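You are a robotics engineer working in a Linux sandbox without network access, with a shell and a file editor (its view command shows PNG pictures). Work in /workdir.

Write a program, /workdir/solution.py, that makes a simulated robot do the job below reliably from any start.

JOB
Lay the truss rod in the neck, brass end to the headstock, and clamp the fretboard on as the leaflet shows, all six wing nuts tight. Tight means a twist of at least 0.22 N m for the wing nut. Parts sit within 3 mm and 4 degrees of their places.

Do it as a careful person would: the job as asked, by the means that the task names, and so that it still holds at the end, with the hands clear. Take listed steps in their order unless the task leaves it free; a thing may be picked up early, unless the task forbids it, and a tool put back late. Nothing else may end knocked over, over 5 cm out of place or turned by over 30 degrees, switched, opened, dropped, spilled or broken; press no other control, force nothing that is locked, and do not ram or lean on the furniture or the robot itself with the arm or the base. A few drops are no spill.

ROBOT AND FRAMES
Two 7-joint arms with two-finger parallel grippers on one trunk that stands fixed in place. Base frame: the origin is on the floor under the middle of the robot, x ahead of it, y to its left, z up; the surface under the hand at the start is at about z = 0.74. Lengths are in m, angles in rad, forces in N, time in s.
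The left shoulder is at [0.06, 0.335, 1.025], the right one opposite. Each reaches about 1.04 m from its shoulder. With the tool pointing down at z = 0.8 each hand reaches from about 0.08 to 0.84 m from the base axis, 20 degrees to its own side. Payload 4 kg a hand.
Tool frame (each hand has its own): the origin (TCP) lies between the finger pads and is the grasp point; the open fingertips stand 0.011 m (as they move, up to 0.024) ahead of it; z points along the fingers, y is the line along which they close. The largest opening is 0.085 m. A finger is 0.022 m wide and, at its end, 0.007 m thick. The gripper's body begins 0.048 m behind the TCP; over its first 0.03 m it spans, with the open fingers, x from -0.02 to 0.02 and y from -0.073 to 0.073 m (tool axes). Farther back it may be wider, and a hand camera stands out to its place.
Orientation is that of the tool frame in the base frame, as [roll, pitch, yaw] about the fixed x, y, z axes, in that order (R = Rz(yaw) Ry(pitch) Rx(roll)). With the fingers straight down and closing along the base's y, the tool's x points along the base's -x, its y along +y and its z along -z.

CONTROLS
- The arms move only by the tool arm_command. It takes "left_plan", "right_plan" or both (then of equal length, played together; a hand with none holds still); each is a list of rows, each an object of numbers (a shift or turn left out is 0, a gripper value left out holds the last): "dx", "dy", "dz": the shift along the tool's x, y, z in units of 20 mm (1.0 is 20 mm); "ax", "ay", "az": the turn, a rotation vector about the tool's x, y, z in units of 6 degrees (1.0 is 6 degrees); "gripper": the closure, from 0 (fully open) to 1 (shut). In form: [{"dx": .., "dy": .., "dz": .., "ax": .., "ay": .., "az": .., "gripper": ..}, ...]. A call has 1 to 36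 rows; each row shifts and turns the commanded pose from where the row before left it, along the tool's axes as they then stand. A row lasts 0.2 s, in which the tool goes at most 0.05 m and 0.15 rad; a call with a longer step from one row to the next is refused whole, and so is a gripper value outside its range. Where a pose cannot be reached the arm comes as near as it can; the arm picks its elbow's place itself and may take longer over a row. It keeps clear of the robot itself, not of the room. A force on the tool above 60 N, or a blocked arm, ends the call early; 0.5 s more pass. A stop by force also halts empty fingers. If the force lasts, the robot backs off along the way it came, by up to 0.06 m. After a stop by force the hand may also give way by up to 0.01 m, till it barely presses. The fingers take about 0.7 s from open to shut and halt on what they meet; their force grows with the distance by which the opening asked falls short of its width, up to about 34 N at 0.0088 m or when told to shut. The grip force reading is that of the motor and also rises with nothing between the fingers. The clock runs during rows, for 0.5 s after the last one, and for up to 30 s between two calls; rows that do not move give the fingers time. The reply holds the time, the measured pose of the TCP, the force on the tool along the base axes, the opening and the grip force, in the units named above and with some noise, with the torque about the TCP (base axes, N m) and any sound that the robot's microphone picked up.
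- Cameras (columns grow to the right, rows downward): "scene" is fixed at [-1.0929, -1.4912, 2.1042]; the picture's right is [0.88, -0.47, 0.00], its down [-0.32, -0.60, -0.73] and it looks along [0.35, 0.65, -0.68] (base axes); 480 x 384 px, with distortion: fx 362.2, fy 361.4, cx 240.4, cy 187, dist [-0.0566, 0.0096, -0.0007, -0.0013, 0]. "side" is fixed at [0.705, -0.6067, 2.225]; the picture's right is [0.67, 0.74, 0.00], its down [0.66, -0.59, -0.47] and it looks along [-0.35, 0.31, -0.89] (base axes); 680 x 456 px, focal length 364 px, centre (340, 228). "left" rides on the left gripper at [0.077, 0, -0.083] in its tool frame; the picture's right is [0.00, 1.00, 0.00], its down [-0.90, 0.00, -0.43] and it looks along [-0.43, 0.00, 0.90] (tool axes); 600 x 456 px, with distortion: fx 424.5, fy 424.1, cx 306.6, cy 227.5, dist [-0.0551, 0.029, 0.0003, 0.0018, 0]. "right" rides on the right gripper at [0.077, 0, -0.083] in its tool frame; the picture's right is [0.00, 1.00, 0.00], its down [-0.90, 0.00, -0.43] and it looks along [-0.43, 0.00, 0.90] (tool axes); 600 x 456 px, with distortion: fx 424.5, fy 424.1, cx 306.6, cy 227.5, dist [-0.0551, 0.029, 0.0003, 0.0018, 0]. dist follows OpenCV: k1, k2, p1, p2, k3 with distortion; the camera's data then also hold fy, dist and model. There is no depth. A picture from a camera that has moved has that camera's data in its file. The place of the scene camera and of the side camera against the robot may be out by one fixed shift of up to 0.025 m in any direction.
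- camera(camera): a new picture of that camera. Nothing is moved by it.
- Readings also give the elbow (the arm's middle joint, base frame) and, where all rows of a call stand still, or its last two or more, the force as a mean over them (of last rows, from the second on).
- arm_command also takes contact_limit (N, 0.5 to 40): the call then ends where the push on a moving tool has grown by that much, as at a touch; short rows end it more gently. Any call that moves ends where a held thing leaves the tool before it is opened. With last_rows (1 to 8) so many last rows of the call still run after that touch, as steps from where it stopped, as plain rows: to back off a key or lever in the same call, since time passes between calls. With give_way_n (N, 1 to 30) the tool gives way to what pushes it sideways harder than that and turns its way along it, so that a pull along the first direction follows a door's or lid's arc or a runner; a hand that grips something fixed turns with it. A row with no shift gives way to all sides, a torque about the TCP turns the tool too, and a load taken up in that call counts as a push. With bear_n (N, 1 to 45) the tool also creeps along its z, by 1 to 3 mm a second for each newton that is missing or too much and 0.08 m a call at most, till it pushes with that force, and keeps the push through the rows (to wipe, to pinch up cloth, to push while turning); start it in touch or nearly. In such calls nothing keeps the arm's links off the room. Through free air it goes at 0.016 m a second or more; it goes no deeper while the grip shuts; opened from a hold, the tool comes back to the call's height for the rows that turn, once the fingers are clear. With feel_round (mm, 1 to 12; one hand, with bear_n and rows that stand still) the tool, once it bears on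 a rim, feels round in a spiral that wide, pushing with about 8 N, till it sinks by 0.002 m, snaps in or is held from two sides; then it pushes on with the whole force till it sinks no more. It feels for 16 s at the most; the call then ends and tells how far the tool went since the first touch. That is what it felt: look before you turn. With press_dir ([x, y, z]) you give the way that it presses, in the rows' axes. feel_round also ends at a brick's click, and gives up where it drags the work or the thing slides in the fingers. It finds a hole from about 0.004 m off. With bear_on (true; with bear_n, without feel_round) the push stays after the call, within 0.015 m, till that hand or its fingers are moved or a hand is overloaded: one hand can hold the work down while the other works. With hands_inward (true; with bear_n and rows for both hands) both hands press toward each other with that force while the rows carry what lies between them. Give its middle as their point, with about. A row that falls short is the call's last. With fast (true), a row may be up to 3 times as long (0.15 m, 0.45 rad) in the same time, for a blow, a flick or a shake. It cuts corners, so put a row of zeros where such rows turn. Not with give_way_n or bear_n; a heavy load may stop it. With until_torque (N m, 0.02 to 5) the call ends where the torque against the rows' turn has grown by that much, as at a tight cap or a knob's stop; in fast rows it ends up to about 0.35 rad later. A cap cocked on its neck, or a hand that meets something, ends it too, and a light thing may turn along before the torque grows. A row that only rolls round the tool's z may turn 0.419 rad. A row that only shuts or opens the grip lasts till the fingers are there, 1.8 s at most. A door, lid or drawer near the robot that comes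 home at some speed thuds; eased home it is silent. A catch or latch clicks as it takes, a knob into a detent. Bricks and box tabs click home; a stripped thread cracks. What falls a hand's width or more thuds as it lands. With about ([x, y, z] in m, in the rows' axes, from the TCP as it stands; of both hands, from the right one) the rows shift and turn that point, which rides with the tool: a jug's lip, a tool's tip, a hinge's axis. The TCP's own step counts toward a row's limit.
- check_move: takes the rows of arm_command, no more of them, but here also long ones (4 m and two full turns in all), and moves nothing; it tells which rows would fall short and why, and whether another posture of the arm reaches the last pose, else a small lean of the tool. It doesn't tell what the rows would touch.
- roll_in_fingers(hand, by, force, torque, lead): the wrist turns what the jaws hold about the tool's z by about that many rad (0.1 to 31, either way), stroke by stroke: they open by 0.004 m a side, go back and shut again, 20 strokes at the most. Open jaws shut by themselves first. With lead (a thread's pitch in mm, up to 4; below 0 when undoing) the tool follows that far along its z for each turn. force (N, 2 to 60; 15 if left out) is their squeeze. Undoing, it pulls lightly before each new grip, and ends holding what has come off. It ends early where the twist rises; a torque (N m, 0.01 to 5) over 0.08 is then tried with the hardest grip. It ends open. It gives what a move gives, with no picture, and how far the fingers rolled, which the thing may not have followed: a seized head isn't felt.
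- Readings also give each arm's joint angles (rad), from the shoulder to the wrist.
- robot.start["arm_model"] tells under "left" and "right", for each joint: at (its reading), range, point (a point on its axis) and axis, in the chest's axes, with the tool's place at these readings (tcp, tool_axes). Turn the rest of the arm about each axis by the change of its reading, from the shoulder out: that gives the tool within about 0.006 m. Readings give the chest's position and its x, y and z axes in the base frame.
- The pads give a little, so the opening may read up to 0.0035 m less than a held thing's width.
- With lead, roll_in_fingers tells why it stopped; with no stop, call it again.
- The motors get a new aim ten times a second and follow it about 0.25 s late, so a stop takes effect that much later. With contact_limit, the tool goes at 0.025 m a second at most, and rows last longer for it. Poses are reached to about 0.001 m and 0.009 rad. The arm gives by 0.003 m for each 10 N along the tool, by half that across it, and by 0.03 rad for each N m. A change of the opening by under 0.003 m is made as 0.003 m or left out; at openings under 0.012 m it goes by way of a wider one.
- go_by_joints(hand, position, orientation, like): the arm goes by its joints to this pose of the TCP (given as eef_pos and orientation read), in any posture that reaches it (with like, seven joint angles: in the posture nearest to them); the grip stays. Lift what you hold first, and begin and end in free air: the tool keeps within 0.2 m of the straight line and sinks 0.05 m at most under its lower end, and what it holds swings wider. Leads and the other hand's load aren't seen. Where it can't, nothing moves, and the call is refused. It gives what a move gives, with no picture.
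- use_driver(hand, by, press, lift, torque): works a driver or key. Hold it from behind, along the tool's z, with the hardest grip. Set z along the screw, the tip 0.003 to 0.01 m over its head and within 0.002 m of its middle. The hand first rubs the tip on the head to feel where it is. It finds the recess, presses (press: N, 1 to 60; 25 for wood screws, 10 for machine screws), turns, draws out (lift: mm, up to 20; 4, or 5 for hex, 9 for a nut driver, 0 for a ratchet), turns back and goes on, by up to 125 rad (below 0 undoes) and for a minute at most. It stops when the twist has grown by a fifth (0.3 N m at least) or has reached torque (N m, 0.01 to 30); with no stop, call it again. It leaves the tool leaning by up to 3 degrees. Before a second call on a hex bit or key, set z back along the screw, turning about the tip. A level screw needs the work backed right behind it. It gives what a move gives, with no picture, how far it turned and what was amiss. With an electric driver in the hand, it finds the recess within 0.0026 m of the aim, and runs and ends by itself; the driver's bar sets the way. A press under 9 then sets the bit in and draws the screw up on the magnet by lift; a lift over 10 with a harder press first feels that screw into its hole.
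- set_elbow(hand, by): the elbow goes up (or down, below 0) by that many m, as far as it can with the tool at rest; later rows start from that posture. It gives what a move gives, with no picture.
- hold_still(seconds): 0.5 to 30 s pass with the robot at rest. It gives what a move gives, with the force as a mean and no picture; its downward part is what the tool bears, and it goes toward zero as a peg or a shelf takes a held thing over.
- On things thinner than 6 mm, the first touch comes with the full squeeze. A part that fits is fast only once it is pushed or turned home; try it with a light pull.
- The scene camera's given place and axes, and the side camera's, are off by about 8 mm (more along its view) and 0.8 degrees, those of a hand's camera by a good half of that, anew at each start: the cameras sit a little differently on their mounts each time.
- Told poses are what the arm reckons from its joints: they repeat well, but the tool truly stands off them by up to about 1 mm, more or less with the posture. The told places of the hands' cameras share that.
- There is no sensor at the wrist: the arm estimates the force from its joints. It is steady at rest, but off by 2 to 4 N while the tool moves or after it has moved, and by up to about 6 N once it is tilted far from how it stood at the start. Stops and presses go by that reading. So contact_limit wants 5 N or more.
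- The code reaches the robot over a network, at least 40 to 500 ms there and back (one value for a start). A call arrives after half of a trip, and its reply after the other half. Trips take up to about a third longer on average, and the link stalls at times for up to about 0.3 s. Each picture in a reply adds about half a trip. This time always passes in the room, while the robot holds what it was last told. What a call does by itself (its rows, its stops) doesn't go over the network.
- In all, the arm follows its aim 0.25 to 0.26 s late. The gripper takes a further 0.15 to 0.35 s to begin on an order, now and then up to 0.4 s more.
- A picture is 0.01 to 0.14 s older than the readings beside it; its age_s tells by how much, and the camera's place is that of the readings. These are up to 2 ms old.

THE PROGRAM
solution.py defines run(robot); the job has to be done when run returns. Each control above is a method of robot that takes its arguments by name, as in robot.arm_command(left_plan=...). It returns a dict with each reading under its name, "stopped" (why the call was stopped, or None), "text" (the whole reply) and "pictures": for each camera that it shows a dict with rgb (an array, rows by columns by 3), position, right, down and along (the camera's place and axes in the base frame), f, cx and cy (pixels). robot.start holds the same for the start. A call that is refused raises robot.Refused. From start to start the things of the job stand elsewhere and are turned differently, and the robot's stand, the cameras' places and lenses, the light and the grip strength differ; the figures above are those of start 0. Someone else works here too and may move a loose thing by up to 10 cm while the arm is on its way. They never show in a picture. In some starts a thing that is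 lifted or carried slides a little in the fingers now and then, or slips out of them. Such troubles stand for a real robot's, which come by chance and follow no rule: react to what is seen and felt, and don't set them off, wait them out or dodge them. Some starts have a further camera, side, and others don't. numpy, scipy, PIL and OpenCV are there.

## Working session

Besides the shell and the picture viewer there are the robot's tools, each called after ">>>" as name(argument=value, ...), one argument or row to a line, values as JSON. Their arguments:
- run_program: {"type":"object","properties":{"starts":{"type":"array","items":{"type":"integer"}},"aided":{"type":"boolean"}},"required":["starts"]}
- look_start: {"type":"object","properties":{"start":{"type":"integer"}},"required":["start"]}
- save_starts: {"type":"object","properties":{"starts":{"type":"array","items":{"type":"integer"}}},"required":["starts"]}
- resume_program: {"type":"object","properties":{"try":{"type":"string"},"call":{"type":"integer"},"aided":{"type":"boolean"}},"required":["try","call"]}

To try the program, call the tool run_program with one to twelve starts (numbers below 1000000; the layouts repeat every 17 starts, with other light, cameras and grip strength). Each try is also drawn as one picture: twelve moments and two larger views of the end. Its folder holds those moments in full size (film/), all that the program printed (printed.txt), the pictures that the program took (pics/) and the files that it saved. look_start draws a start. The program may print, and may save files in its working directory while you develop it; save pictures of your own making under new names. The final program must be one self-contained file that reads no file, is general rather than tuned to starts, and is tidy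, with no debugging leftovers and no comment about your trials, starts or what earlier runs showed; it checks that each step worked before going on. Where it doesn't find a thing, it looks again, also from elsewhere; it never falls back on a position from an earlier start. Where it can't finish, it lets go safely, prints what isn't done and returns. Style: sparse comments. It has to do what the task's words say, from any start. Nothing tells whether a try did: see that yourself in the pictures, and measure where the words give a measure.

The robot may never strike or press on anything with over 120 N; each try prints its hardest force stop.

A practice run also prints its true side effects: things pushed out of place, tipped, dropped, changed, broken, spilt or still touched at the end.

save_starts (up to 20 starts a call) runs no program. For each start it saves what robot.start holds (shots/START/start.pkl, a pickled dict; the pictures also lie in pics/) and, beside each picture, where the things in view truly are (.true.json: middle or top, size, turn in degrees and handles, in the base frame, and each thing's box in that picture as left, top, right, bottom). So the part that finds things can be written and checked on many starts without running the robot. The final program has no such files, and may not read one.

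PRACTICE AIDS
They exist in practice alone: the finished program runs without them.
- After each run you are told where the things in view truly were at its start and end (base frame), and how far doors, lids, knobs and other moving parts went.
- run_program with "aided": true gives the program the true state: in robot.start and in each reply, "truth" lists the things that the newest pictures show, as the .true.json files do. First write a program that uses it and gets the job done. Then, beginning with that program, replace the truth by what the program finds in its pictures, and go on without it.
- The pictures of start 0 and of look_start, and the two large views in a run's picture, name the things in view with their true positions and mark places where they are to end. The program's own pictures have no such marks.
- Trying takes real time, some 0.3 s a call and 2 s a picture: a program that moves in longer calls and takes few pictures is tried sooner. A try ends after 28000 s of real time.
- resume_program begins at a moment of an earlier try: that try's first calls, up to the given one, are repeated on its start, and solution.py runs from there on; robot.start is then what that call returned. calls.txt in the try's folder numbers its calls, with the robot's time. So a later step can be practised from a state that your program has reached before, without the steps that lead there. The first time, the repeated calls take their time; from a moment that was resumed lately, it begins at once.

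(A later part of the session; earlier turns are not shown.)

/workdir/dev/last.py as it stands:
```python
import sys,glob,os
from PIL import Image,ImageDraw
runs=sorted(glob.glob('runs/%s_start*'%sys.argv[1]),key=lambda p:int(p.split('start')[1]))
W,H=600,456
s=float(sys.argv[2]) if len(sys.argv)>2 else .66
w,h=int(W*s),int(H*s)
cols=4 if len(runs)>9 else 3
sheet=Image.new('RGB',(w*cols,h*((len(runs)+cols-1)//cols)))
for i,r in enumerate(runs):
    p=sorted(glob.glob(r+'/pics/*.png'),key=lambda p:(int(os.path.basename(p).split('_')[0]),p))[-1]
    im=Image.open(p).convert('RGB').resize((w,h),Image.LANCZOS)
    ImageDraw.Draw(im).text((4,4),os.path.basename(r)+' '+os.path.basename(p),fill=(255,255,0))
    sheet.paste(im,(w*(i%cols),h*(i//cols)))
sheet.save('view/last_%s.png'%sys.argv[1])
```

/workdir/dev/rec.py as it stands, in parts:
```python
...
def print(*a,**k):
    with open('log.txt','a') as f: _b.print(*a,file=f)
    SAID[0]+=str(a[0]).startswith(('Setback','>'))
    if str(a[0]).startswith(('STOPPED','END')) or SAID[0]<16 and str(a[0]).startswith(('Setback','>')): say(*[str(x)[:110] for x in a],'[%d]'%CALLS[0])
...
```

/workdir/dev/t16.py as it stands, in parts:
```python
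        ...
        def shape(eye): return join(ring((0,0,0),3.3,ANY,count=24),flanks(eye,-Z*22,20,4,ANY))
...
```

>>> run_program(
  starts=[123,124,125,126,127,128,129,130,131,132,133,134],
)

```text
start 123: the program ran to its end; ended at 2226 s after 1114 calls; force stops 0; side effects: none; picture: runs/076_start123/film.png
truly, at the start (base frame, m): blue truss rod middle [0.746, 0.335, 0.745], turned -92.0 degrees; slotted rosewood fretboard middle [0.679, 0.375, 0.76], turned -91.0 degrees; long maple caul middle [0.674, -0.137, 0.752], turned -89.0 degrees; brass locating pin middle [0.6, -0.242, 0.766], turned -90.0 degrees; brass locating pin middle [0.6, -0.298, 0.766], turned -90.0 degrees; red clamp bar middle [0.757, 0.033, 0.746], turned -178.0 degrees; red clamp bar middle [0.892, -0.2, 0.746], turned -130.0 degrees; red clamp bar middle [0.889, -0.343, 0.746], turned -117.0 degrees; wing nut middle [0.598, -0.445, 0.748], turned -92.0 degrees; wing nut middle [0.532, -0.235, 0.757], turned 3.0 degrees; wing nut middle [0.398, -0.244, 0.748], turned -75.0 degrees; wing nut middle [0.464, -0.416, 0.748], turned 0.0 degrees; wing nut middle [0.738, -0.12, 0.748], turned 106.0 degrees; wing nut middle [0.759, -0.193, 0.748], turned 56.0 degrees; neck clamping jig middle [0.557, 0.19, 0.79], turned -90.0 degrees; wing nut board middle [0.552, -0.27, 0.75], turned -90.0 degrees
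truly, at the end (base frame, m): blue truss rod middle [0.557, 0.114, 0.783], turned -90.0 degrees; slotted rosewood fretboard middle [0.557, 0.105, 0.791], turned -90.0 degrees; long maple caul middle [0.557, 0.105, 0.806], turned -90.0 degrees; red clamp bar middle [0.557, -0.044, 0.824], turned -90.0 degrees; red clamp bar middle [0.557, 0.105, 0.824], turned -90.0 degrees; red clamp bar middle [0.556, 0.255, 0.824], turned -91.0 degrees; wing nut middle [0.604, 0.255, 0.84], turned 43.0 degrees; wing nut middle [0.51, -0.045, 0.84], turned 119.0 degrees; wing nut middle [0.51, 0.105, 0.84], turned -124.0 degrees; wing nut middle [0.51, 0.255, 0.84], turned 80.0 degrees; wing nut middle [0.604, -0.045, 0.84], turned 75.0 degrees; wing nut middle [0.604, 0.105, 0.84], turned 42.0 degrees; short tone bar middle [0.432, -0.608, 0.747], turned 2.0 degrees; long tone bar middle [0.442, -0.652, 0.747], turned -1.0 degrees; short brace middle [0.567, -0.564, 0.745], turned 0.0 degrees; red-marked cross brace middle [0.497, -0.698, 0.747], turned 0.0 degrees
Setback: the wing nut has moved.
Done.

start 124: the program ran to its end; ended at 2104 s after 1060 calls; force stops 0; side effects: none; picture: runs/076_start124/film.png
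truly, at the start (base frame, m): blue truss rod middle [0.772, 0.327, 0.745], turned -90.0 degrees; slotted rosewood fretboard middle [0.685, 0.388, 0.76], turned -90.0 degrees; long maple caul middle [0.684, -0.15, 0.752], turned -90.0 degrees; brass locating pin middle [0.591, -0.225, 0.766], turned -89.0 degrees; brass locating pin middle [0.592, -0.281, 0.766], turned -89.0 degrees; red clamp bar middle [0.741, 0.006, 0.746], turned -3.0 degrees; red clamp bar middle [0.813, -0.14, 0.746], turned 91.0 degrees; red clamp bar middle [0.888, -0.305, 0.746], turned 143.0 degrees; wing nut middle [0.396, -0.246, 0.748], turned -1.0 degrees; wing nut middle [0.387, -0.072, 0.748], turned 78.0 degrees; wing nut middle [0.337, -0.133, 0.748], turned -15.0 degrees; wing nut middle [0.764, -0.22, 0.748], turned -138.0 degrees; wing nut middle [0.569, -0.417, 0.748], turned -123.0 degrees; wing nut middle [0.75, -0.298, 0.748], turned -122.0 degrees; wing nut board middle [0.544, -0.254, 0.75], turned -89.0 degrees; neck clamping jig middle [0.557, 0.19, 0.79], turned -90.0 degrees
truly, at the end (base frame, m): blue truss rod middle [0.557, 0.114, 0.783], turned -90.0 degrees; slotted rosewood fretboard middle [0.557, 0.106, 0.791], turned -90.0 degrees; long maple caul middle [0.556, 0.107, 0.806], turned -90.0 degrees; red clamp bar middle [0.557, -0.045, 0.824], turned -90.0 degrees; red clamp bar middle [0.557, 0.106, 0.824], turned -90.0 degrees; red clamp bar middle [0.557, 0.256, 0.824], turned 90.0 degrees; wing nut middle [0.604, 0.105, 0.84], turned 31.0 degrees; wing nut middle [0.509, -0.045, 0.84], turned 129.0 degrees; wing nut middle [0.51, 0.105, 0.84], turned -120.0 degrees; wing nut middle [0.603, -0.045, 0.84], turned -78.0 degrees; wing nut middle [0.604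, 0.255, 0.84], turned 50.0 degrees; wing nut middle [0.51, 0.255, 0.84], turned 81.0 degrees; short tone bar middle [0.432, -0.608, 0.747], turned 2.0 degrees; long tone bar middle [0.442, -0.652, 0.747], turned -1.0 degrees; short brace middle [0.567, -0.564, 0.745], turned 0.0 degrees; red-marked cross brace middle [0.497, -0.698, 0.747], turned 0.0 degrees
Setback: the pin slipped out of the fingers.
Setback: the clamp bar slipped out of the fingers.
Done.

start 125: the program ran to its end; ended at 2135 s after 1066 calls; force stops 0; side effects: none; picture: runs/076_start125/film.png
truly, at the start (base frame, m): blue truss rod middle [0.76, 0.308, 0.745], turned -93.0 degrees; slotted rosewood fretboard middle [0.683, 0.377, 0.76], turned -87.0 degrees; long maple caul middle [0.67, -0.136, 0.752], turned -90.0 degrees; brass locating pin middle [0.596, -0.236, 0.766], turned -88.0 degrees; brass locating pin middle [0.599, -0.292, 0.766], turned -88.0 degrees; red clamp bar middle [0.754, 0.013, 0.746], turned 8.0 degrees; red clamp bar middle [0.738, -0.172, 0.746], turned -6.0 degrees; red clamp bar middle [0.839, -0.245, 0.746], turned -168.0 degrees; wing nut middle [0.388, -0.08, 0.748], turned -91.0 degrees; wing nut middle [0.776, -0.285, 0.748], turned 43.0 degrees; wing nut middle [0.568, -0.398, 0.748], turned 3.0 degrees; wing nut middle [0.498, -0.395, 0.748], turned 9.0 degrees; wing nut middle [0.355, -0.154, 0.748], turned 99.0 degrees; wing nut middle [0.345, -0.22, 0.748], turned 32.0 degrees; neck clamping jig middle [0.557, 0.19, 0.79], turned -90.0 degrees; wing nut board middle [0.549, -0.266, 0.75], turned -88.0 degrees
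truly, at the end (base frame, m): blue truss rod middle [0.557, 0.114, 0.783], turned -90.0 degrees; slotted rosewood fretboard middle [0.556, 0.104, 0.791], turned -90.0 degrees; long maple caul middle [0.556, 0.105, 0.806], turned -90.0 degrees; red clamp bar middle [0.557, -0.045, 0.824], turned 89.0 degrees; red clamp bar middle [0.556, 0.105, 0.824], turned -89.0 degrees; red clamp bar middle [0.558, 0.255, 0.824], turned -90.0 degrees; wing nut middle [0.509, -0.045, 0.84], turned 123.0 degrees; wing nut middle [0.604, 0.105, 0.84], turned 47.0 degrees; wing nut middle [0.604, 0.255, 0.84], turned 58.0 degrees; wing nut middle [0.51, 0.255, 0.84], turned 96.0 degrees; wing nut middle [0.603, -0.045, 0.84], turned 68.0 degrees; wing nut middle [0.51, 0.105, 0.84], turned 55.0 degrees; short tone bar middle [0.432, -0.608, 0.747], turned 2.0 degrees; long tone bar middle [0.442, -0.652, 0.747], turned -1.0 degrees; short brace middle [0.567, -0.564, 0.745], turned 0.0 degrees; red-marked cross brace middle [0.497, -0.698, 0.747], turned 0.0 degrees
Setback: the wing nut slipped out of the fingers.
Done.

start 126: the program ran to its end; ended at 2205 s after 1113 calls; force stops 0; side effects: none; picture: runs/076_start126/film.png
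truly, at the start (base frame, m): blue truss rod middle [0.74, 0.205, 0.745], turned -91.0 degrees; slotted rosewood fretboard middle [0.681, 0.29, 0.76], turned -90.0 degrees; long maple caul middle [0.686, -0.235, 0.752], turned -88.0 degrees; brass locating pin middle [0.6, -0.342, 0.766], turned -90.0 degrees; brass locating pin middle [0.6, -0.398, 0.766], turned -90.0 degrees; red clamp bar middle [0.754, -0.118, 0.746], turned -3.0 degrees; red clamp bar middle [0.839, -0.243, 0.746], turned -89.0 degrees; red clamp bar middle [0.503, -0.522, 0.746], turned -88.0 degrees; wing nut middle [0.399, -0.083, 0.748], turned 151.0 degrees; wing nut middle [0.674, -0.524, 0.748], turned -59.0 degrees; wing nut middle [0.783, -0.369, 0.748], turned 70.0 degrees; wing nut middle [0.791, -0.303, 0.748], turned 160.0 degrees; wing nut middle [0.91, -0.29, 0.748], turned -156.0 degrees; wing nut board middle [0.552, -0.37, 0.75], turned -90.0 degrees; neck clamping jig middle [0.557, 0.09, 0.79], turned -90.0 degrees; fretboard rest middle [0.681, 0.29, 0.748], turned -90.0 degrees
truly, at the end (base frame, m): blue truss rod middle [0.556, 0.014, 0.783], turned -90.0 degrees; slotted rosewood fretboard middle [0.556, 0.005, 0.791], turned -90.0 degrees; long maple caul middle [0.556, 0.006, 0.806], turned -90.0 degrees; red clamp bar middle [0.555, -0.144, 0.824], turned -90.0 degrees; red clamp bar middle [0.556, 0.006, 0.824], turned -90.0 degrees; red clamp bar middle [0.556, 0.155, 0.824], turned -91.0 degrees; wing nut middle [0.509, 0.005, 0.84], turned -125.0 degrees; wing nut middle [0.509, -0.145, 0.84], turned -60.0 degrees; wing nut middle [0.603, 0.155, 0.84], turned -154.0 degrees; wing nut middle [0.603, 0.005, 0.84], turned 15.0 degrees; wing nut middle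 [0.603, -0.145, 0.84], turned 67.0 degrees; wing nut middle [0.509, 0.155, 0.84], turned -112.0 degrees; short tone bar middle [0.432, -0.708, 0.747], turned 2.0 degrees; long tone bar middle [0.442, -0.752, 0.747], turned -1.0 degrees; hardware board middle [0.562, 0.735, 0.75], turned -90.0 degrees; wing nut board middle [0.552, -0.37, 0.75], turned -90.0 degrees
Setback: the clamp bar is not where it was.
Setback: the wing nut is not where it was.
Done.

start 127: the program ran to its end; ended at 2184 s after 1138 calls; force stops 0; side effects: none; picture: runs/076_start127/film.png
truly, at the start (base frame, m): blue truss rod middle [0.749, 0.447, 0.745], turned -92.0 degrees; slotted rosewood fretboard middle [0.678, 0.454, 0.76], turned -89.0 degrees; long maple caul middle [0.676, -0.084, 0.752], turned -87.0 degrees; brass locating pin middle [0.592, -0.127, 0.766], turned -88.0 degrees; brass locating pin middle [0.594, -0.182, 0.766], turned -88.0 degrees; red clamp bar middle [0.752, 0.149, 0.746], turned 8.0 degrees; red clamp bar middle [0.878, -0.162, 0.746], turned 103.0 degrees; red clamp bar middle [0.9, -0.238, 0.746], turned 103.0 degrees; wing nut middle [0.809, -0.071, 0.748], turned 148.0 degrees; wing nut middle [0.308, -0.003, 0.748], turned -99.0 degrees; wing nut middle [0.358, 0.126, 0.748], turned -31.0 degrees; wing nut middle [0.47, -0.25, 0.748], turned 13.0 degrees; wing nut middle [0.6, -0.3, 0.748], turned -133.0 degrees; wing nut middle [0.75, -0.221, 0.748], turned 65.0 degrees; wing nut board middle [0.545, -0.156, 0.75], turned -88.0 degrees; neck clamping jig middle [0.557, 0.29, 0.79], turned -90.0 degrees
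truly, at the end (base frame, m): blue truss rod middle [0.557, 0.214, 0.783], turned -90.0 degrees; slotted rosewood fretboard middle [0.557, 0.205, 0.791], turned -90.0 degrees; long maple caul middle [0.557, 0.205, 0.806], turned -90.0 degrees; red clamp bar middle [0.557, 0.356, 0.824], turned 90.0 degrees; red clamp bar middle [0.558, 0.056, 0.824], turned 90.0 degrees; red clamp bar middle [0.558, 0.205, 0.824], turned 90.0 degrees; wing nut middle [0.604, 0.055, 0.84], turned -116.0 degrees; wing nut middle [0.51, 0.205, 0.84], turned 73.0 degrees; wing nut middle [0.51, 0.055, 0.84], turned 59.0 degrees; wing nut middle [0.51, 0.355, 0.84], turned -85.0 degrees; wing nut middle [0.604, 0.355, 0.84], turned -114.0 degrees; wing nut middle [0.604, 0.205, 0.84], turned -145.0 degrees; long tone bar middle [0.442, -0.552, 0.747], turned -1.0 degrees; short tone bar middle [0.432, -0.508, 0.747], turned 2.0 degrees; red-marked cross brace middle [0.497, -0.598, 0.747], turned 0.0 degrees; short brace middle [0.587, -0.508, 0.745], turned 3.0 degrees
Setback: the jaws closed to 0 mm on the clamp bar.
Setback: the clamp bar is not where it was.
Done.

start 128: the program ran to its end; ended at 2643 s after 1153 calls; force stops 0; side effects: none; picture: runs/076_start128/film.png
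truly, at the start (base frame, m): blue truss rod middle [0.752, 0.134, 0.745], turned -88.0 degrees; slotted rosewood fretboard middle [0.683, 0.141, 0.76], turned -92.0 degrees; long maple caul middle [0.685, -0.334, 0.752], turned -90.0 degrees; brass locating pin middle [0.6, -0.442, 0.766], turned -90.0 degrees; brass locating pin middle [0.6, -0.498, 0.766], turned -90.0 degrees; red clamp bar middle [0.751, -0.197, 0.746], turned 1.0 degrees; red clamp bar middle [0.769, -0.392, 0.746], turned 9.0 degrees; red clamp bar middle [0.918, -0.472, 0.746], turned 164.0 degrees; wing nut middle [0.722, -0.615, 0.748], turned 27.0 degrees; wing nut middle [0.487, -0.375, 0.75], turned -177.0 degrees; wing nut middle [0.571, -0.481, 0.757], turned -62.0 degrees; wing nut middle [0.557, -0.596, 0.748], turned 17.0 degrees; wing nut middle [0.851, -0.572, 0.748], turned 87.0 degrees; wing nut middle [0.445, -0.602, 0.748], turned 69.0 degrees; wing nut board middle [0.552, -0.47, 0.75], turned -90.0 degrees; short brace middle [0.567, -0.764, 0.745], turned 0.0 degrees
truly, at the end (base frame, m): blue truss rod middle [0.556, -0.086, 0.783], turned -90.0 degrees; slotted rosewood fretboard middle [0.555, -0.095, 0.791], turned -90.0 degrees; long maple caul middle [0.556, -0.096, 0.806], turned -90.0 degrees; brass locating pin middle [0.568, 0.1, 0.792], turned -29.0 degrees; red clamp bar middle [0.557, -0.245, 0.824], turned -91.0 degrees; red clamp bar middle [0.557, -0.095, 0.824], turned 90.0 degrees; red clamp bar middle [0.557, 0.055, 0.824], turned 89.0 degrees; wing nut middle [0.51, 0.055, 0.84], turned 65.0 degrees; wing nut middle [0.604, 0.055, 0.84], turned 22.0 degrees; hardware board middle [0.562, 0.635, 0.75], turned -90.0 degrees; wing nut board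 middle [0.552, -0.47, 0.75], turned -90.0 degrees; short brace middle [0.567, -0.764, 0.745], turned 0.0 degrees; short tone bar middle [0.432, -0.808, 0.747], turned 2.0 degrees; long tone bar middle [0.442, -0.852, 0.747], turned -1.0 degrees; short brace middle [0.587, -0.808, 0.745], turned 3.0 degrees; short brace middle [0.607, -0.852, 0.745], turned -2.0 degrees
Setback: the wing nut slipped out of the fingers.
Done.

start 129: the program ran to its end; ended at 2069 s after 1061 calls; force stops 0; side effects: none; picture: runs/076_start129/film.png
truly, at the start (base frame, m): blue truss rod middle [0.761, 0.236, 0.745], turned -89.0 degrees; slotted rosewood fretboard middle [0.69, 0.275, 0.76], turned -86.0 degrees; long maple caul middle [0.668, -0.257, 0.752], turned -91.0 degrees; brass locating pin middle [0.582, -0.336, 0.766], turned -87.0 degrees; brass locating pin middle [0.584, -0.392, 0.766], turned -87.0 degrees; red clamp bar middle [0.754, -0.082, 0.746], turned -3.0 degrees; red clamp bar middle [0.919, -0.335, 0.746], turned -35.0 degrees; red clamp bar middle [0.548, -0.504, 0.746], turned 78.0 degrees; wing nut middle [0.409, -0.048, 0.748], turned -178.0 degrees; wing nut middle [0.327, -0.165, 0.748], turned 129.0 degrees; wing nut middle [0.363, -0.305, 0.748], turned 60.0 degrees; wing nut middle [0.797, -0.289, 0.748], turned -64.0 degrees; wing nut middle [0.738, -0.237, 0.748], turned 134.0 degrees; wing nut middle [0.734, -0.329, 0.748], turned -72.0 degrees; neck clamping jig middle [0.557, 0.09, 0.79], turned -90.0 degrees; wing nut board middle [0.535, -0.367, 0.75], turned -87.0 degrees
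truly, at the end (base frame, m): blue truss rod middle [0.557, 0.015, 0.783], turned -90.0 degrees; slotted rosewood fretboard middle [0.557, 0.006, 0.791], turned -90.0 degrees; long maple caul middle [0.557, 0.005, 0.806], turned -90.0 degrees; red clamp bar middle [0.558, -0.144, 0.824], turned -90.0 degrees; red clamp bar middle [0.558, 0.006, 0.824], turned -90.0 degrees; red clamp bar middle [0.558, 0.155, 0.824], turned 90.0 degrees; wing nut middle [0.51, -0.145, 0.84], turned 116.0 degrees; wing nut middle [0.51, 0.005, 0.84], turned -131.0 degrees; wing nut middle [0.51, 0.155, 0.84], turned -101.0 degrees; wing nut middle [0.604, 0.005, 0.84], turned -178.0 degrees; wing nut middle [0.604, -0.145, 0.84], turned 66.0 degrees; wing nut middle [0.604, 0.155, 0.84], turned -146.0 degrees; short tone bar middle [0.432, -0.708, 0.747], turned 2.0 degrees; long tone bar middle [0.442, -0.752, 0.747], turned -1.0 degrees; hardware board middle [0.562, 0.735, 0.75], turned -90.0 degrees; wing nut board middle [0.535, -0.366, 0.75], turned -87.0 degrees
Done.

start 130: the program ran to its end; ended at 2963 s after 1430 calls; force stops 0; side effects: none; picture: runs/076_start130/film.png
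truly, at the start (base frame, m): blue truss rod middle [0.758, 0.321, 0.745], turned -92.0 degrees; slotted rosewood fretboard middle [0.691, 0.347, 0.76], turned -87.0 degrees; long maple caul middle [0.68, -0.139, 0.752], turned -90.0 degrees; brass locating pin middle [0.579, -0.247, 0.766], turned -85.0 degrees; brass locating pin middle [0.584, -0.303, 0.766], turned -85.0 degrees; red clamp bar middle [0.751, 0.024, 0.746], turned -8.0 degrees; red clamp bar middle [0.747, -0.162, 0.746], turned -9.0 degrees; red clamp bar middle [0.745, -0.344, 0.746], turned -1.0 degrees; wing nut middle [0.906, -0.16, 0.748], turned -153.0 degrees; wing nut middle [0.486, -0.253, 0.757], turned -19.0 degrees; wing nut middle [0.377, -0.428, 0.748], turned 42.0 degrees; wing nut middle [0.656, -0.434, 0.748], turned 124.0 degrees; wing nut middle [0.908, -0.348, 0.748], turned -79.0 degrees; wing nut middle [0.592, -0.202, 0.757], turned 160.0 degrees; neck clamping jig middle [0.557, 0.19, 0.79], turned -90.0 degrees; wing nut board middle [0.534, -0.28, 0.75], turned -85.0 degrees
truly, at the end (base frame, m): blue truss rod middle [0.557, 0.114, 0.783], turned -90.0 degrees; slotted rosewood fretboard middle [0.556, 0.105, 0.791], turned -90.0 degrees; long maple caul middle [0.555, 0.105, 0.806], turned -90.0 degrees; red clamp bar middle [0.557, -0.044, 0.824], turned -90.0 degrees; red clamp bar middle [0.556, 0.106, 0.824], turned -89.0 degrees; red clamp bar middle [0.557, 0.254, 0.824], turned -90.0 degrees; wing nut middle [0.51, 0.105, 0.84], turned 67.0 degrees; wing nut middle [0.604, -0.045, 0.84], turned 54.0 degrees; wing nut middle [0.51, 0.255, 0.84], turned 82.0 degrees; wing nut middle [0.604, 0.105, 0.84], turned 16.0 degrees; wing nut middle [0.604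, 0.255, 0.84], turned 32.0 degrees; wing nut middle [0.51, -0.045, 0.84], turned 119.0 degrees; short tone bar middle [0.432, -0.608, 0.747], turned 2.0 degrees; long tone bar middle [0.442, -0.652, 0.747], turned -1.0 degrees; short brace middle [0.567, -0.564, 0.745], turned 0.0 degrees; red-marked cross brace middle [0.497, -0.698, 0.747], turned 0.0 degrees
Setback: the pin slipped out of the fingers.
Setback: the pin slipped out of the fingers.
Setback: the fretboard slipped out of the fingers.
Setback: the wing nut slipped out of the fingers.
Setback: the wing nut slipped out of the fingers.
Setback: the wing nut slipped out of the fingers.
Done.

start 131: the program ran to its end; ended at 2100 s after 1040 calls; force stops 0; side effects: none; picture: runs/076_start131/film.png
truly, at the start (base frame, m): blue truss rod middle [0.765, 0.197, 0.745], turned -90.0 degrees; slotted rosewood fretboard middle [0.702, 0.203, 0.76], turned -87.0 degrees; long maple caul middle [0.68, -0.351, 0.752], turned -89.0 degrees; brass locating pin middle [0.594, -0.373, 0.766], turned -88.0 degrees; brass locating pin middle [0.596, -0.429, 0.766], turned -88.0 degrees; red clamp bar middle [0.741, -0.135, 0.746], turned 179.0 degrees; red clamp bar middle [0.896, -0.381, 0.746], turned -50.0 degrees; red clamp bar middle [0.749, -0.465, 0.746], turned 4.0 degrees; wing nut middle [0.422, -0.346, 0.748], turned 79.0 degrees; wing nut middle [0.901, -0.469, 0.748], turned 89.0 degrees; wing nut middle [0.554, -0.567, 0.748], turned -87.0 degrees; wing nut middle [0.344, -0.082, 0.748], turned -97.0 degrees; wing nut middle [0.757, -0.354, 0.748], turned 0.0 degrees; wing nut board middle [0.547, -0.402, 0.75], turned -88.0 degrees; neck clamping jig middle [0.557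, 0.04, 0.79], turned -90.0 degrees; short brace middle [0.567, -0.714, 0.745], turned 0.0 degrees
truly, at the end (base frame, m): blue truss rod middle [0.556, -0.036, 0.783], turned -90.0 degrees; slotted rosewood fretboard middle [0.557, -0.045, 0.791], turned -90.0 degrees; long maple caul middle [0.556, -0.045, 0.806], turned 90.0 degrees; brass locating pin middle [0.569, 0.15, 0.792], turned -30.0 degrees; red clamp bar middle [0.556, -0.194, 0.824], turned 89.0 degrees; red clamp bar middle [0.558, 0.105, 0.824], turned -90.0 degrees; red clamp bar middle [0.558, -0.044, 0.824], turned 90.0 degrees; wing nut middle [0.604, 0.105, 0.84], turned 14.0 degrees; wing nut middle [0.51, 0.105, 0.84], turned 53.0 degrees; hardware board middle [0.562, 0.685, 0.75], turned -90.0 degrees; short tone bar middle [0.432, -0.758, 0.747], turned 2.0 degrees; wing nut board middle [0.547, -0.402, 0.75], turned -88.0 degrees; long tone bar middle [0.442, -0.802, 0.747], turned -1.0 degrees; red-marked cross brace middle [0.497, -0.848, 0.747], turned 0.0 degrees
Setback: the wing nut is not where it was.
Done.

start 132: the program ran to its end; ended at 2174 s after 1019 calls; force stops 0; side effects: none; picture: runs/076_start132/film.png
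truly, at the start (base frame, m): blue truss rod middle [0.774, 0.214, 0.745], turned -91.0 degrees; slotted rosewood fretboard middle [0.687, 0.204, 0.76], turned -89.0 degrees; long maple caul middle [0.69, -0.348, 0.752], turned -92.0 degrees; brass locating pin middle [0.6, -0.392, 0.766], turned -90.0 degrees; brass locating pin middle [0.6, -0.448, 0.766], turned -90.0 degrees; red clamp bar middle [0.758, -0.104, 0.746], turned 6.0 degrees; red clamp bar middle [0.842, -0.372, 0.746], turned 112.0 degrees; red clamp bar middle [0.866, -0.452, 0.746], turned 98.0 degrees; wing nut middle [0.386, -0.14, 0.748], turned -92.0 degrees; wing nut middle [0.324, -0.333, 0.748], turned 141.0 degrees; wing nut middle [0.528, -0.597, 0.748], turned 76.0 degrees; wing nut middle [0.426, -0.353, 0.748], turned -110.0 degrees; wing nut middle [0.616, -0.537, 0.748], turned 95.0 degrees; wing nut middle [0.352, -0.441, 0.748], turned 60.0 degrees; neck clamping jig middle [0.557, 0.04, 0.79], turned -90.0 degrees; wing nut board middle [0.552, -0.42, 0.75], turned -90.0 degrees
truly, at the end (base frame, m): blue truss rod middle [0.557, -0.036, 0.783], turned -90.0 degrees; slotted rosewood fretboard middle [0.557, -0.044, 0.791], turned -90.0 degrees; long maple caul middle [0.558, -0.044, 0.806], turned -90.0 degrees; brass locating pin middle [0.569, 0.15, 0.792], turned -22.0 degrees; red clamp bar middle [0.557, -0.196, 0.824], turned -90.0 degrees; red clamp bar middle [0.558, -0.045, 0.824], turned 90.0 degrees; red clamp bar middle [0.558, 0.105, 0.824], turned 90.0 degrees; wing nut middle [0.51, -0.045, 0.84], turned 126.0 degrees; wing nut middle [0.604, 0.105, 0.84], turned 20.0 degrees; wing nut middle [0.604, -0.195, 0.84], turned -98.0 degrees; wing nut middle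 [0.51, 0.105, 0.84], turned -104.0 degrees; wing nut middle [0.604, -0.045, 0.84], turned 93.0 degrees; hardware board middle [0.562, 0.685, 0.75], turned -90.0 degrees; wing nut board middle [0.552, -0.419, 0.75], turned -90.0 degrees; short tone bar middle [0.432, -0.758, 0.747], turned 2.0 degrees; short brace middle [0.567, -0.714, 0.745], turned 0.0 degrees
Setback: the truss rod is not where it was.
Setback: the wing nut slipped out of the fingers.
Done.

start 133: the program ran to its end; ended at 2539 s after 1281 calls; force stops 0; side effects: none; picture: runs/076_start133/film.png
truly, at the start (base frame, m): blue truss rod middle [0.759, 0.336, 0.745], turned -88.0 degrees; slotted rosewood fretboard middle [0.684, 0.377, 0.76], turned -94.0 degrees; long maple caul middle [0.689, -0.146, 0.752], turned -93.0 degrees; brass locating pin middle [0.584, -0.244, 0.766], turned -85.0 degrees; brass locating pin middle [0.589, -0.3, 0.766], turned -85.0 degrees; red clamp bar middle [0.757, 0.01, 0.746], turned 0.0 degrees; red clamp bar middle [0.757, -0.145, 0.746], turned 0.0 degrees; red clamp bar middle [0.836, -0.226, 0.746], turned -34.0 degrees; wing nut middle [0.489, -0.405, 0.748], turned 160.0 degrees; wing nut middle [0.587, -0.18, 0.75], turned 15.0 degrees; wing nut middle [0.57, -0.372, 0.748], turned 35.0 degrees; wing nut middle [0.757, -0.353, 0.748], turned -93.0 degrees; wing nut middle [0.431, -0.15, 0.748], turned 13.0 degrees; neck clamping jig middle [0.557, 0.19, 0.79], turned -90.0 degrees; wing nut board middle [0.539, -0.277, 0.75], turned -85.0 degrees; short brace middle [0.567, -0.564, 0.745], turned 0.0 degrees
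truly, at the end (base frame, m): blue truss rod middle [0.557, 0.114, 0.783], turned -90.0 degrees; slotted rosewood fretboard middle [0.556, 0.105, 0.791], turned -90.0 degrees; long maple caul middle [0.556, 0.106, 0.806], turned -90.0 degrees; red clamp bar middle [0.558, -0.045, 0.824], turned 90.0 degrees; red clamp bar middle [0.557, 0.104, 0.824], turned -90.0 degrees; red clamp bar middle [0.557, 0.256, 0.824], turned -90.0 degrees; wing nut middle [0.51, 0.255, 0.84], turned 85.0 degrees; wing nut middle [0.604, -0.045, 0.84], turned 67.0 degrees; wing nut middle [0.604, 0.255, 0.84], turned 57.0 degrees; wing nut middle [0.604, 0.105, 0.84], turned 16.0 degrees; wing nut middle [0.51, 0.105, 0.84], turned 52.0 degrees; wing nut middle [0.51, -0.045, 0.84], turned 112.0 degrees; short tone bar middle [0.432, -0.608, 0.747], turned 2.0 degrees; long tone bar middle [0.442, -0.652, 0.747], turned -1.0 degrees; red-marked cross brace middle [0.497, -0.698, 0.747], turned 0.0 degrees; black speed knob middle [0.429, 0.811, 0.747], turned -90.0 degrees
Setback: the truss rod slipped out of the fingers.
Setback: the pin slipped out of the fingers.
Setback: the wing nut is not where it was.
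Setback: the wing nut slipped out of the fingers.
Setback: the right hand was stopped on its way: the arm fell short.
Done.

start 134: the program ran to its end; ended at 2469 s after 1133 calls; force stops 0; side effects: none; picture: runs/076_start134/film.png
truly, at the start (base frame, m): blue truss rod middle [0.762, 0.235, 0.745], turned -90.0 degrees; slotted rosewood fretboard middle [0.699, 0.291, 0.76], turned -86.0 degrees; long maple caul middle [0.682, -0.285, 0.752], turned -93.0 degrees; brass locating pin middle [0.6, -0.342, 0.766], turned -90.0 degrees; brass locating pin middle [0.6, -0.398, 0.766], turned -90.0 degrees; red clamp bar middle [0.75, -0.128, 0.746], turned 1.0 degrees; red clamp bar middle [0.799, -0.325, 0.746], turned -65.0 degrees; red clamp bar middle [0.916, -0.379, 0.746], turned -176.0 degrees; wing nut middle [0.438, -0.323, 0.748], turned -172.0 degrees; wing nut middle [0.781, -0.241, 0.748], turned 167.0 degrees; wing nut middle [0.397, -0.433, 0.748], turned -169.0 degrees; wing nut middle [0.584, -0.296, 0.757], turned -87.0 degrees; wing nut middle [0.531, -0.292, 0.757], turned -97.0 degrees; neck clamping jig middle [0.557, 0.09, 0.79], turned -90.0 degrees; wing nut board middle [0.552, -0.37, 0.75], turned -90.0 degrees; fretboard rest middle [0.699, 0.291, 0.748], turned -86.0 degrees
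truly, at the end (base frame, m): blue truss rod middle [0.557, 0.014, 0.783], turned -90.0 degrees; slotted rosewood fretboard middle [0.557, 0.005, 0.791], turned -90.0 degrees; long maple caul middle [0.557, 0.006, 0.806], turned -90.0 degrees; red clamp bar middle [0.557, -0.144, 0.824], turned -90.0 degrees; red clamp bar middle [0.556, 0.006, 0.824], turned -90.0 degrees; red clamp bar middle [0.558, 0.155, 0.824], turned 89.0 degrees; wing nut middle [0.51, 0.155, 0.84], turned 73.0 degrees; wing nut middle [0.604, 0.005, 0.84], turned -156.0 degrees; wing nut middle [0.604, 0.155, 0.84], turned 34.0 degrees; wing nut middle [0.604, -0.145, 0.84], turned -103.0 degrees; wing nut middle [0.51, 0.005, 0.84], turned -119.0 degrees; wing nut middle [0.51, -0.145, 0.84], turned -80.0 degrees; black speed knob middle [0.429, 0.711, 0.747], turned -90.0 degrees; short tone bar middle [0.432, -0.708, 0.747], turned 2.0 degrees; black speed knob middle [0.367, 0.723, 0.747], turned -90.0 degrees; short brace middle [0.567, -0.664, 0.745], turned 0.0 degrees
Setback: the clamp bar is not where it was.
Done.
```

```bash
cd /workdir && cp solution.py data/final_076.py && python3 dev/last.py 076; ls runs/076_start128; tail -5 runs/076_start128/calls.txt; grep -h "" runs/076_start128/printed.txt | head
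```

```text
calls.txt
film
film.png
pics
printed.txt
solution.py
1149 2633.6 s arm_command
1150 2635.1 s hold_still
1151 2635.5 s camera
1152 2638.2 s check_move
1153 2642.7 s arm_command
Setback: the wing nut slipped out of the fingers.
Done.
```

View /workdir/view/last_076.png

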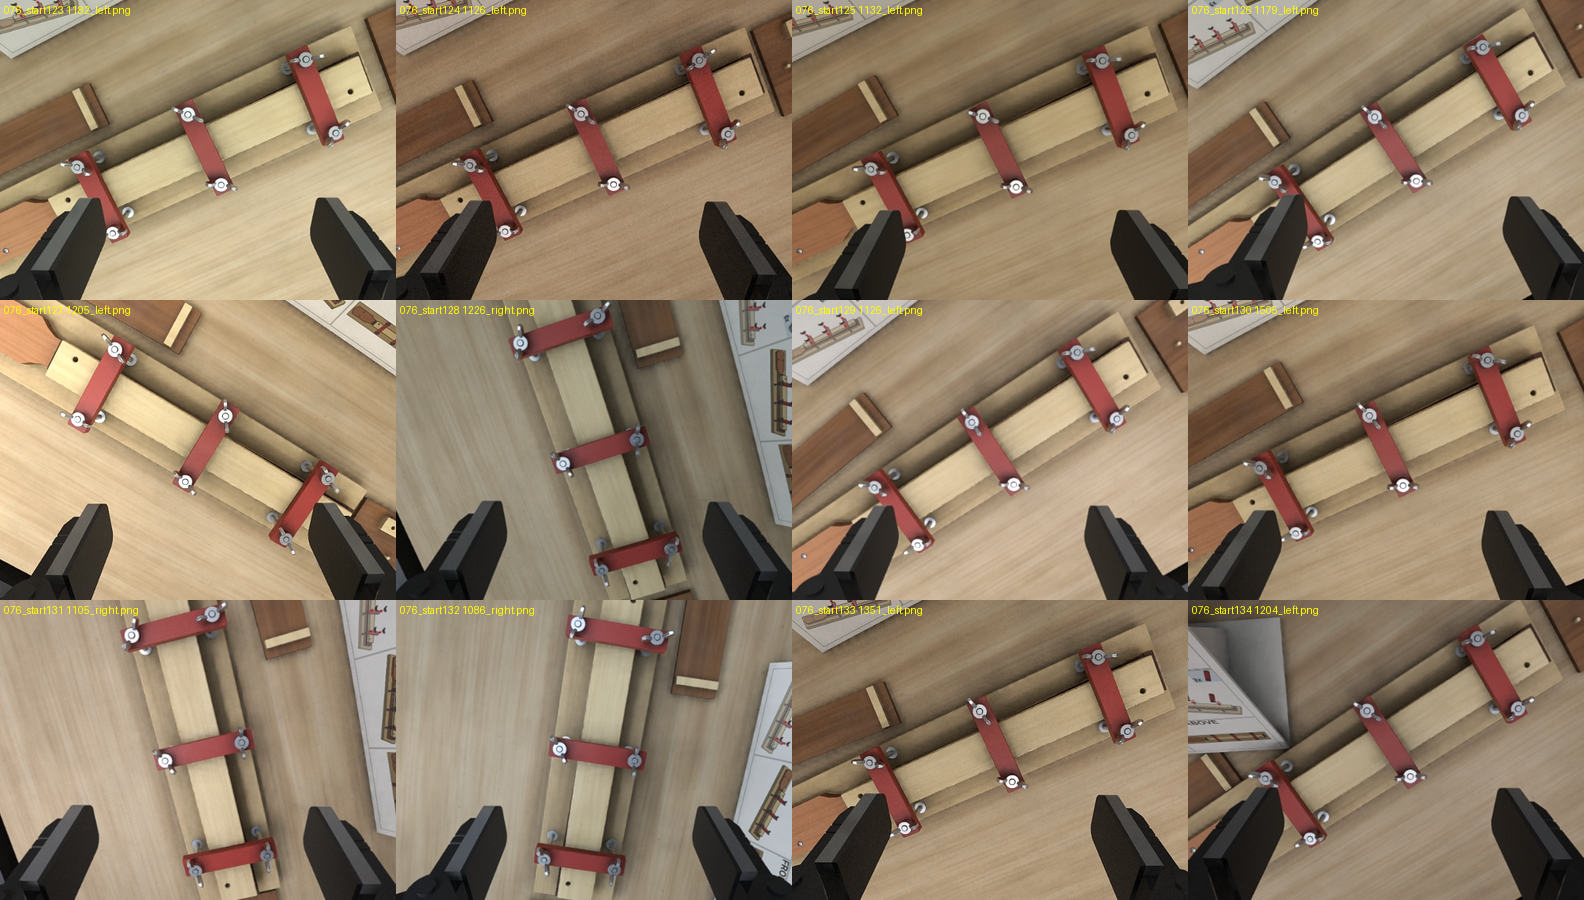

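View /workdir/runs/076_start128/film.png

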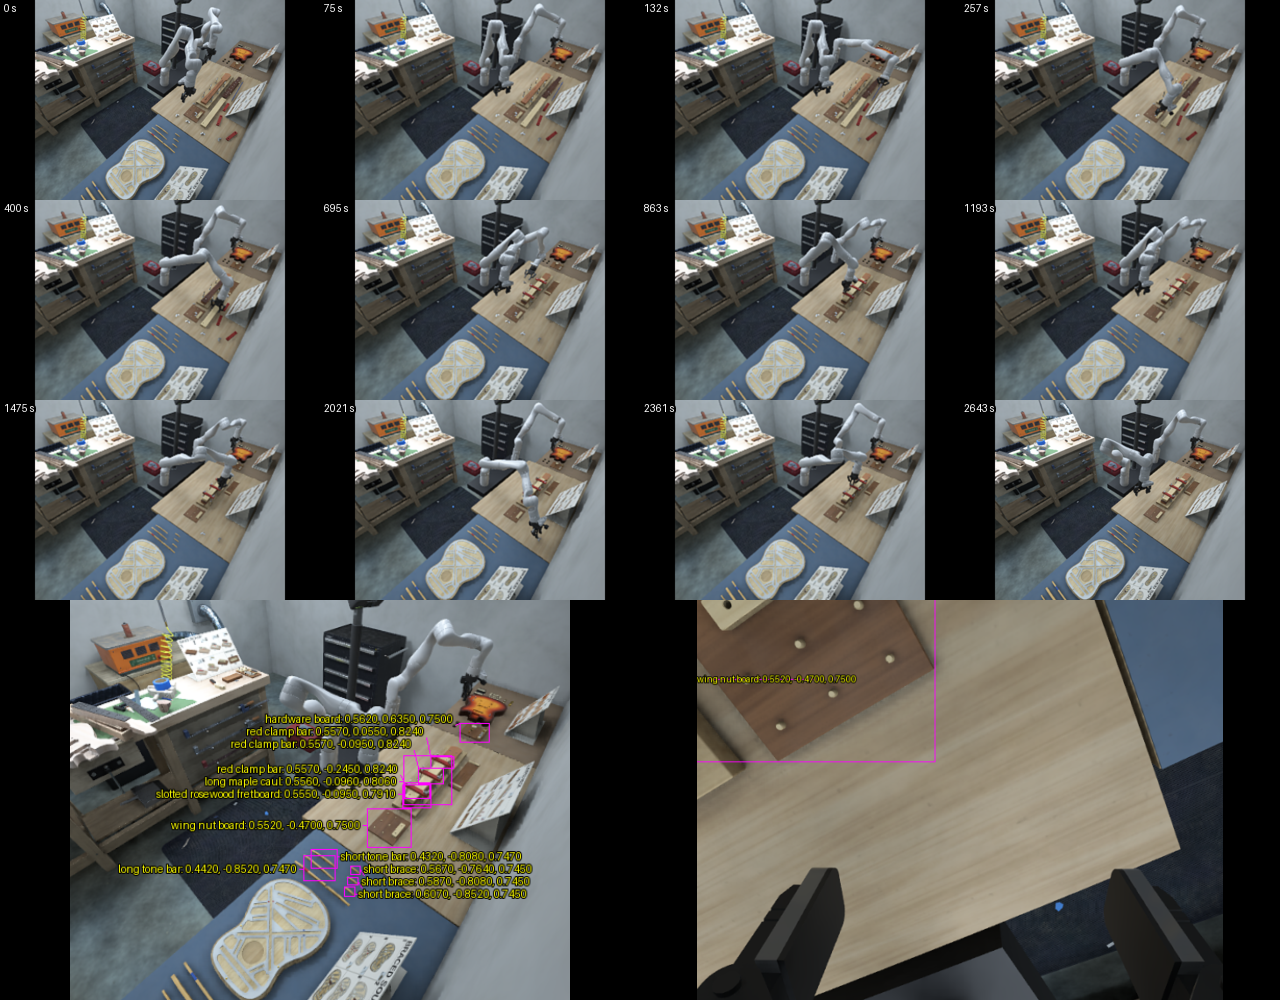

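View /workdir/runs/076_start134/film.png

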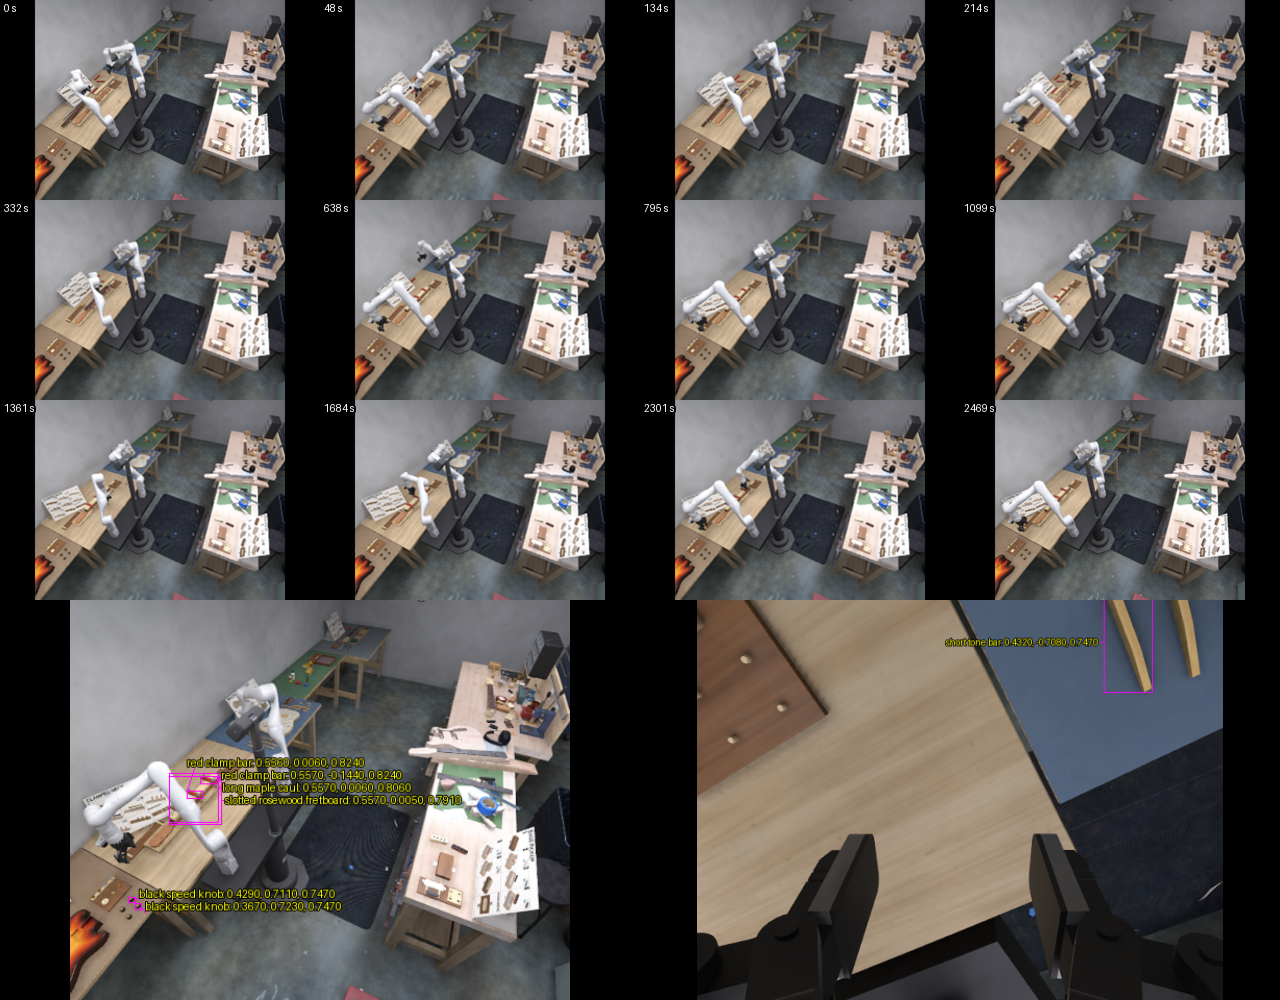

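```bash
cd /workdir && ls runs/076_start134/film runs/076_start134/pics | head -60; ls runs/076_start134/pics | wc -l; cat runs/076_start134/printed.txt
```

```text
runs/076_start134/film:
00_0s.png
01_48s.png
02_134s.png
03_214s.png
04_332s.png
05_638s.png
06_795s.png
07_1099s.png
08_1361s.png
09_1684s.png
10_2301s.png
11_2469s.png

runs/076_start134/pics:
000_left.json
000_left.png
000_right.json
000_right.png
000_scene.json
000_scene.png
000_side.json
000_side.png
008_left.json
008_left.png
013_left.json
013_left.png
020_right.json
020_right.png
025_right.json
025_right.png
030_right.json
030_right.png
035_right.json
035_right.png
040_right.json
040_right.png
044_right.json
044_right.png
049_right.json
049_right.png
054_right.json
054_right.png
062_left.json
062_left.png
066_left.json
066_left.png
072_left.json
072_left.png
076_left.json
076_left.png
081_left.json
081_left.png
086_left.json
086_left.png
091_left.json
091_left.png
096_left.json
096_left.png
1003_left.json
266
Setback: the clamp bar is not where it was.
Done.
```

```bash
cd /workdir && python3 - <<'E'
import cv2,glob,numpy as np
fs=sorted(glob.glob('runs/076_start134/film/*.png'))
ims=[]
for f in fs:
    im=cv2.imread(f); h,w=im.shape[:2]
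    c=im[int(h*.2):int(h*.8),0:int(w*.45)]
    c=cv2.resize(c,(400,int(400*c.shape[0]/c.shape[1])),interpolation=cv2.INTER_CUBIC)
    cv2.putText(c,f.split('/')[-1],(4,16),0,.55,(0,255,255),1); ims.append(c)
cv2.imwrite('view/f134.png',np.vstack([np.hstack(ims[i:i+4]) for i in (0,4,8)]))
print(im.shape)
E
ls runs/076_start134/pics/*.png | sed 's/.*\///' | sort -n | tr '\n' ' '; grep camera runs/076_start134/calls.txt | awk '{printf "%s:%s ",$1,$2}'
```

```text
(400, 640, 3)
000_left.png 000_right.png 000_scene.png 000_side.png 008_left.png 013_left.png 020_right.png 025_right.png 030_right.png 035_right.png 040_right.png 044_right.png 049_right.png 054_right.png 062_left.png 066_left.png 072_left.png 076_left.png 081_left.png 086_left.png 091_left.png 096_left.png 105_left.png 109_right.png 114_right.png 139_left.png 146_right.png 150_right.png 155_right.png 159_right.png 164_right.png 172_right.png 182_right.png 186_right.png 190_right.png 195_right.png 203_right.png 207_left.png 221_left.png 225_left.png 230_left.png 238_left.png 242_right.png 248_right.png 262_left.png 270_left.png 277_right.png 281_right.png 289_right.png 293_left.png 297_left.png 310_right.png 319_left.png 325_right.png 330_right.png 337_right.png 347_right.png 351_right.png 355_right.png 363_right.png 374_left.png 381_right.png 385_right.png 394_left.png 398_left.png 402_left.png 406_left.png 412_right.png 416_right.png 421_right.png 425_right.png 429_right.png 433_right.png 441_right.png 445_left.png 456_left.png 463_right.png 467_right.png 471_right.png 475_right.png 479_right.png 495_left.png 499_left.png 506_right.png 523_left.png 530_left.png 536_right.png 544_right.png 577_right.png 581_right.png 585_right.png 601_left.png 605_left.png 611_right.png 628_left.png 632_left.png 638_right.png 645_right.png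 678_right.png 682_right.png 688_left.png 702_left.png 706_left.png 712_right.png 728_left.png 732_left.png 737_left.png 745_left.png 779_right.png 783_right.png 788_right.png 804_left.png 808_left.png 814_right.png 831_left.png 835_left.png 839_left.png 847_left.png 881_right.png 885_right.png 892_left.png 907_right.png 911_right.png 917_left.png 925_left.png 960_right.png 964_right.png 970_left.png 985_right.png 989_right.png 995_left.png 1003_left.png 1204_left.png 6:15.9 10:19.9 16:28.5 20:32.4 24:39.0 28:43.1 32:48.7 36:52.9 40:57.7 44:63.1 50:73.4 54:78.0 58:83.6 62:88.1 66:92.7 70:98.1 74:111.9 78:120.2 85:135.6 89:141.2 93:147.3 114:181.4 120:193.7 124:199.1 128:204.2 132:208.9 136:215.4 143:226.3 152:240.2 156:244.6 160:249.8 164:255.6 171:269.4 175:276.0 187:303.6 191:308.6 195:316.6 202:332.4 206:337.9 211:351.2 224:369.7 232:383.1 238:395.7 242:401.9 249:417.9 253:423.8 257:436.3 269:453.5 277:470.5 283:484.7 287:491.6 294:506.2 303:523.0 307:527.6 311:533.5 318:546.5 329:570.0 335:580.9 339:588.3 347:607.1 351:612.5 355:617.3 359:622.1 365:629.8 369:634.5 373:639.6 377:644.3 381:653.9 385:660.6 392:675.3 396:681.3 407:707.1 413:716.2 417:721.7 421:727.7 425:732.4 429:748.1 444:782.6 448:787.3 454:802.1 470:838.2 477:858.5 483:873.8 490:885.6 521:997.2 525:1002.1 529:1015.1 544:1049.5 548:1054.5 554:1070.3 570:1105.5 574:1110.7 580:1125.5 587:1137.8 618:1246.8 622:1251.5 628:1271.0 641:1294.6 645:1299.3 651:1312.9 667:1348.9 671:1353.9 675:1362.1 683:1381.6 716:1494.2 720:1501.2 724:1515.8 740:1556.2 744:1560.9 750:1575.8 766:1611.8 770:1615.9 774:1624.2 782:1644.5 815:1762.7 819:1767.4 825:1783.3 840:1815.9 844:1820.0 850:1834.6 858:1854.5 891:1970.8 895:1976.2 901:1991.4 916:2023.5 920:2027.6 926:2042.4 934:2062.6 1131:2461.9 
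```

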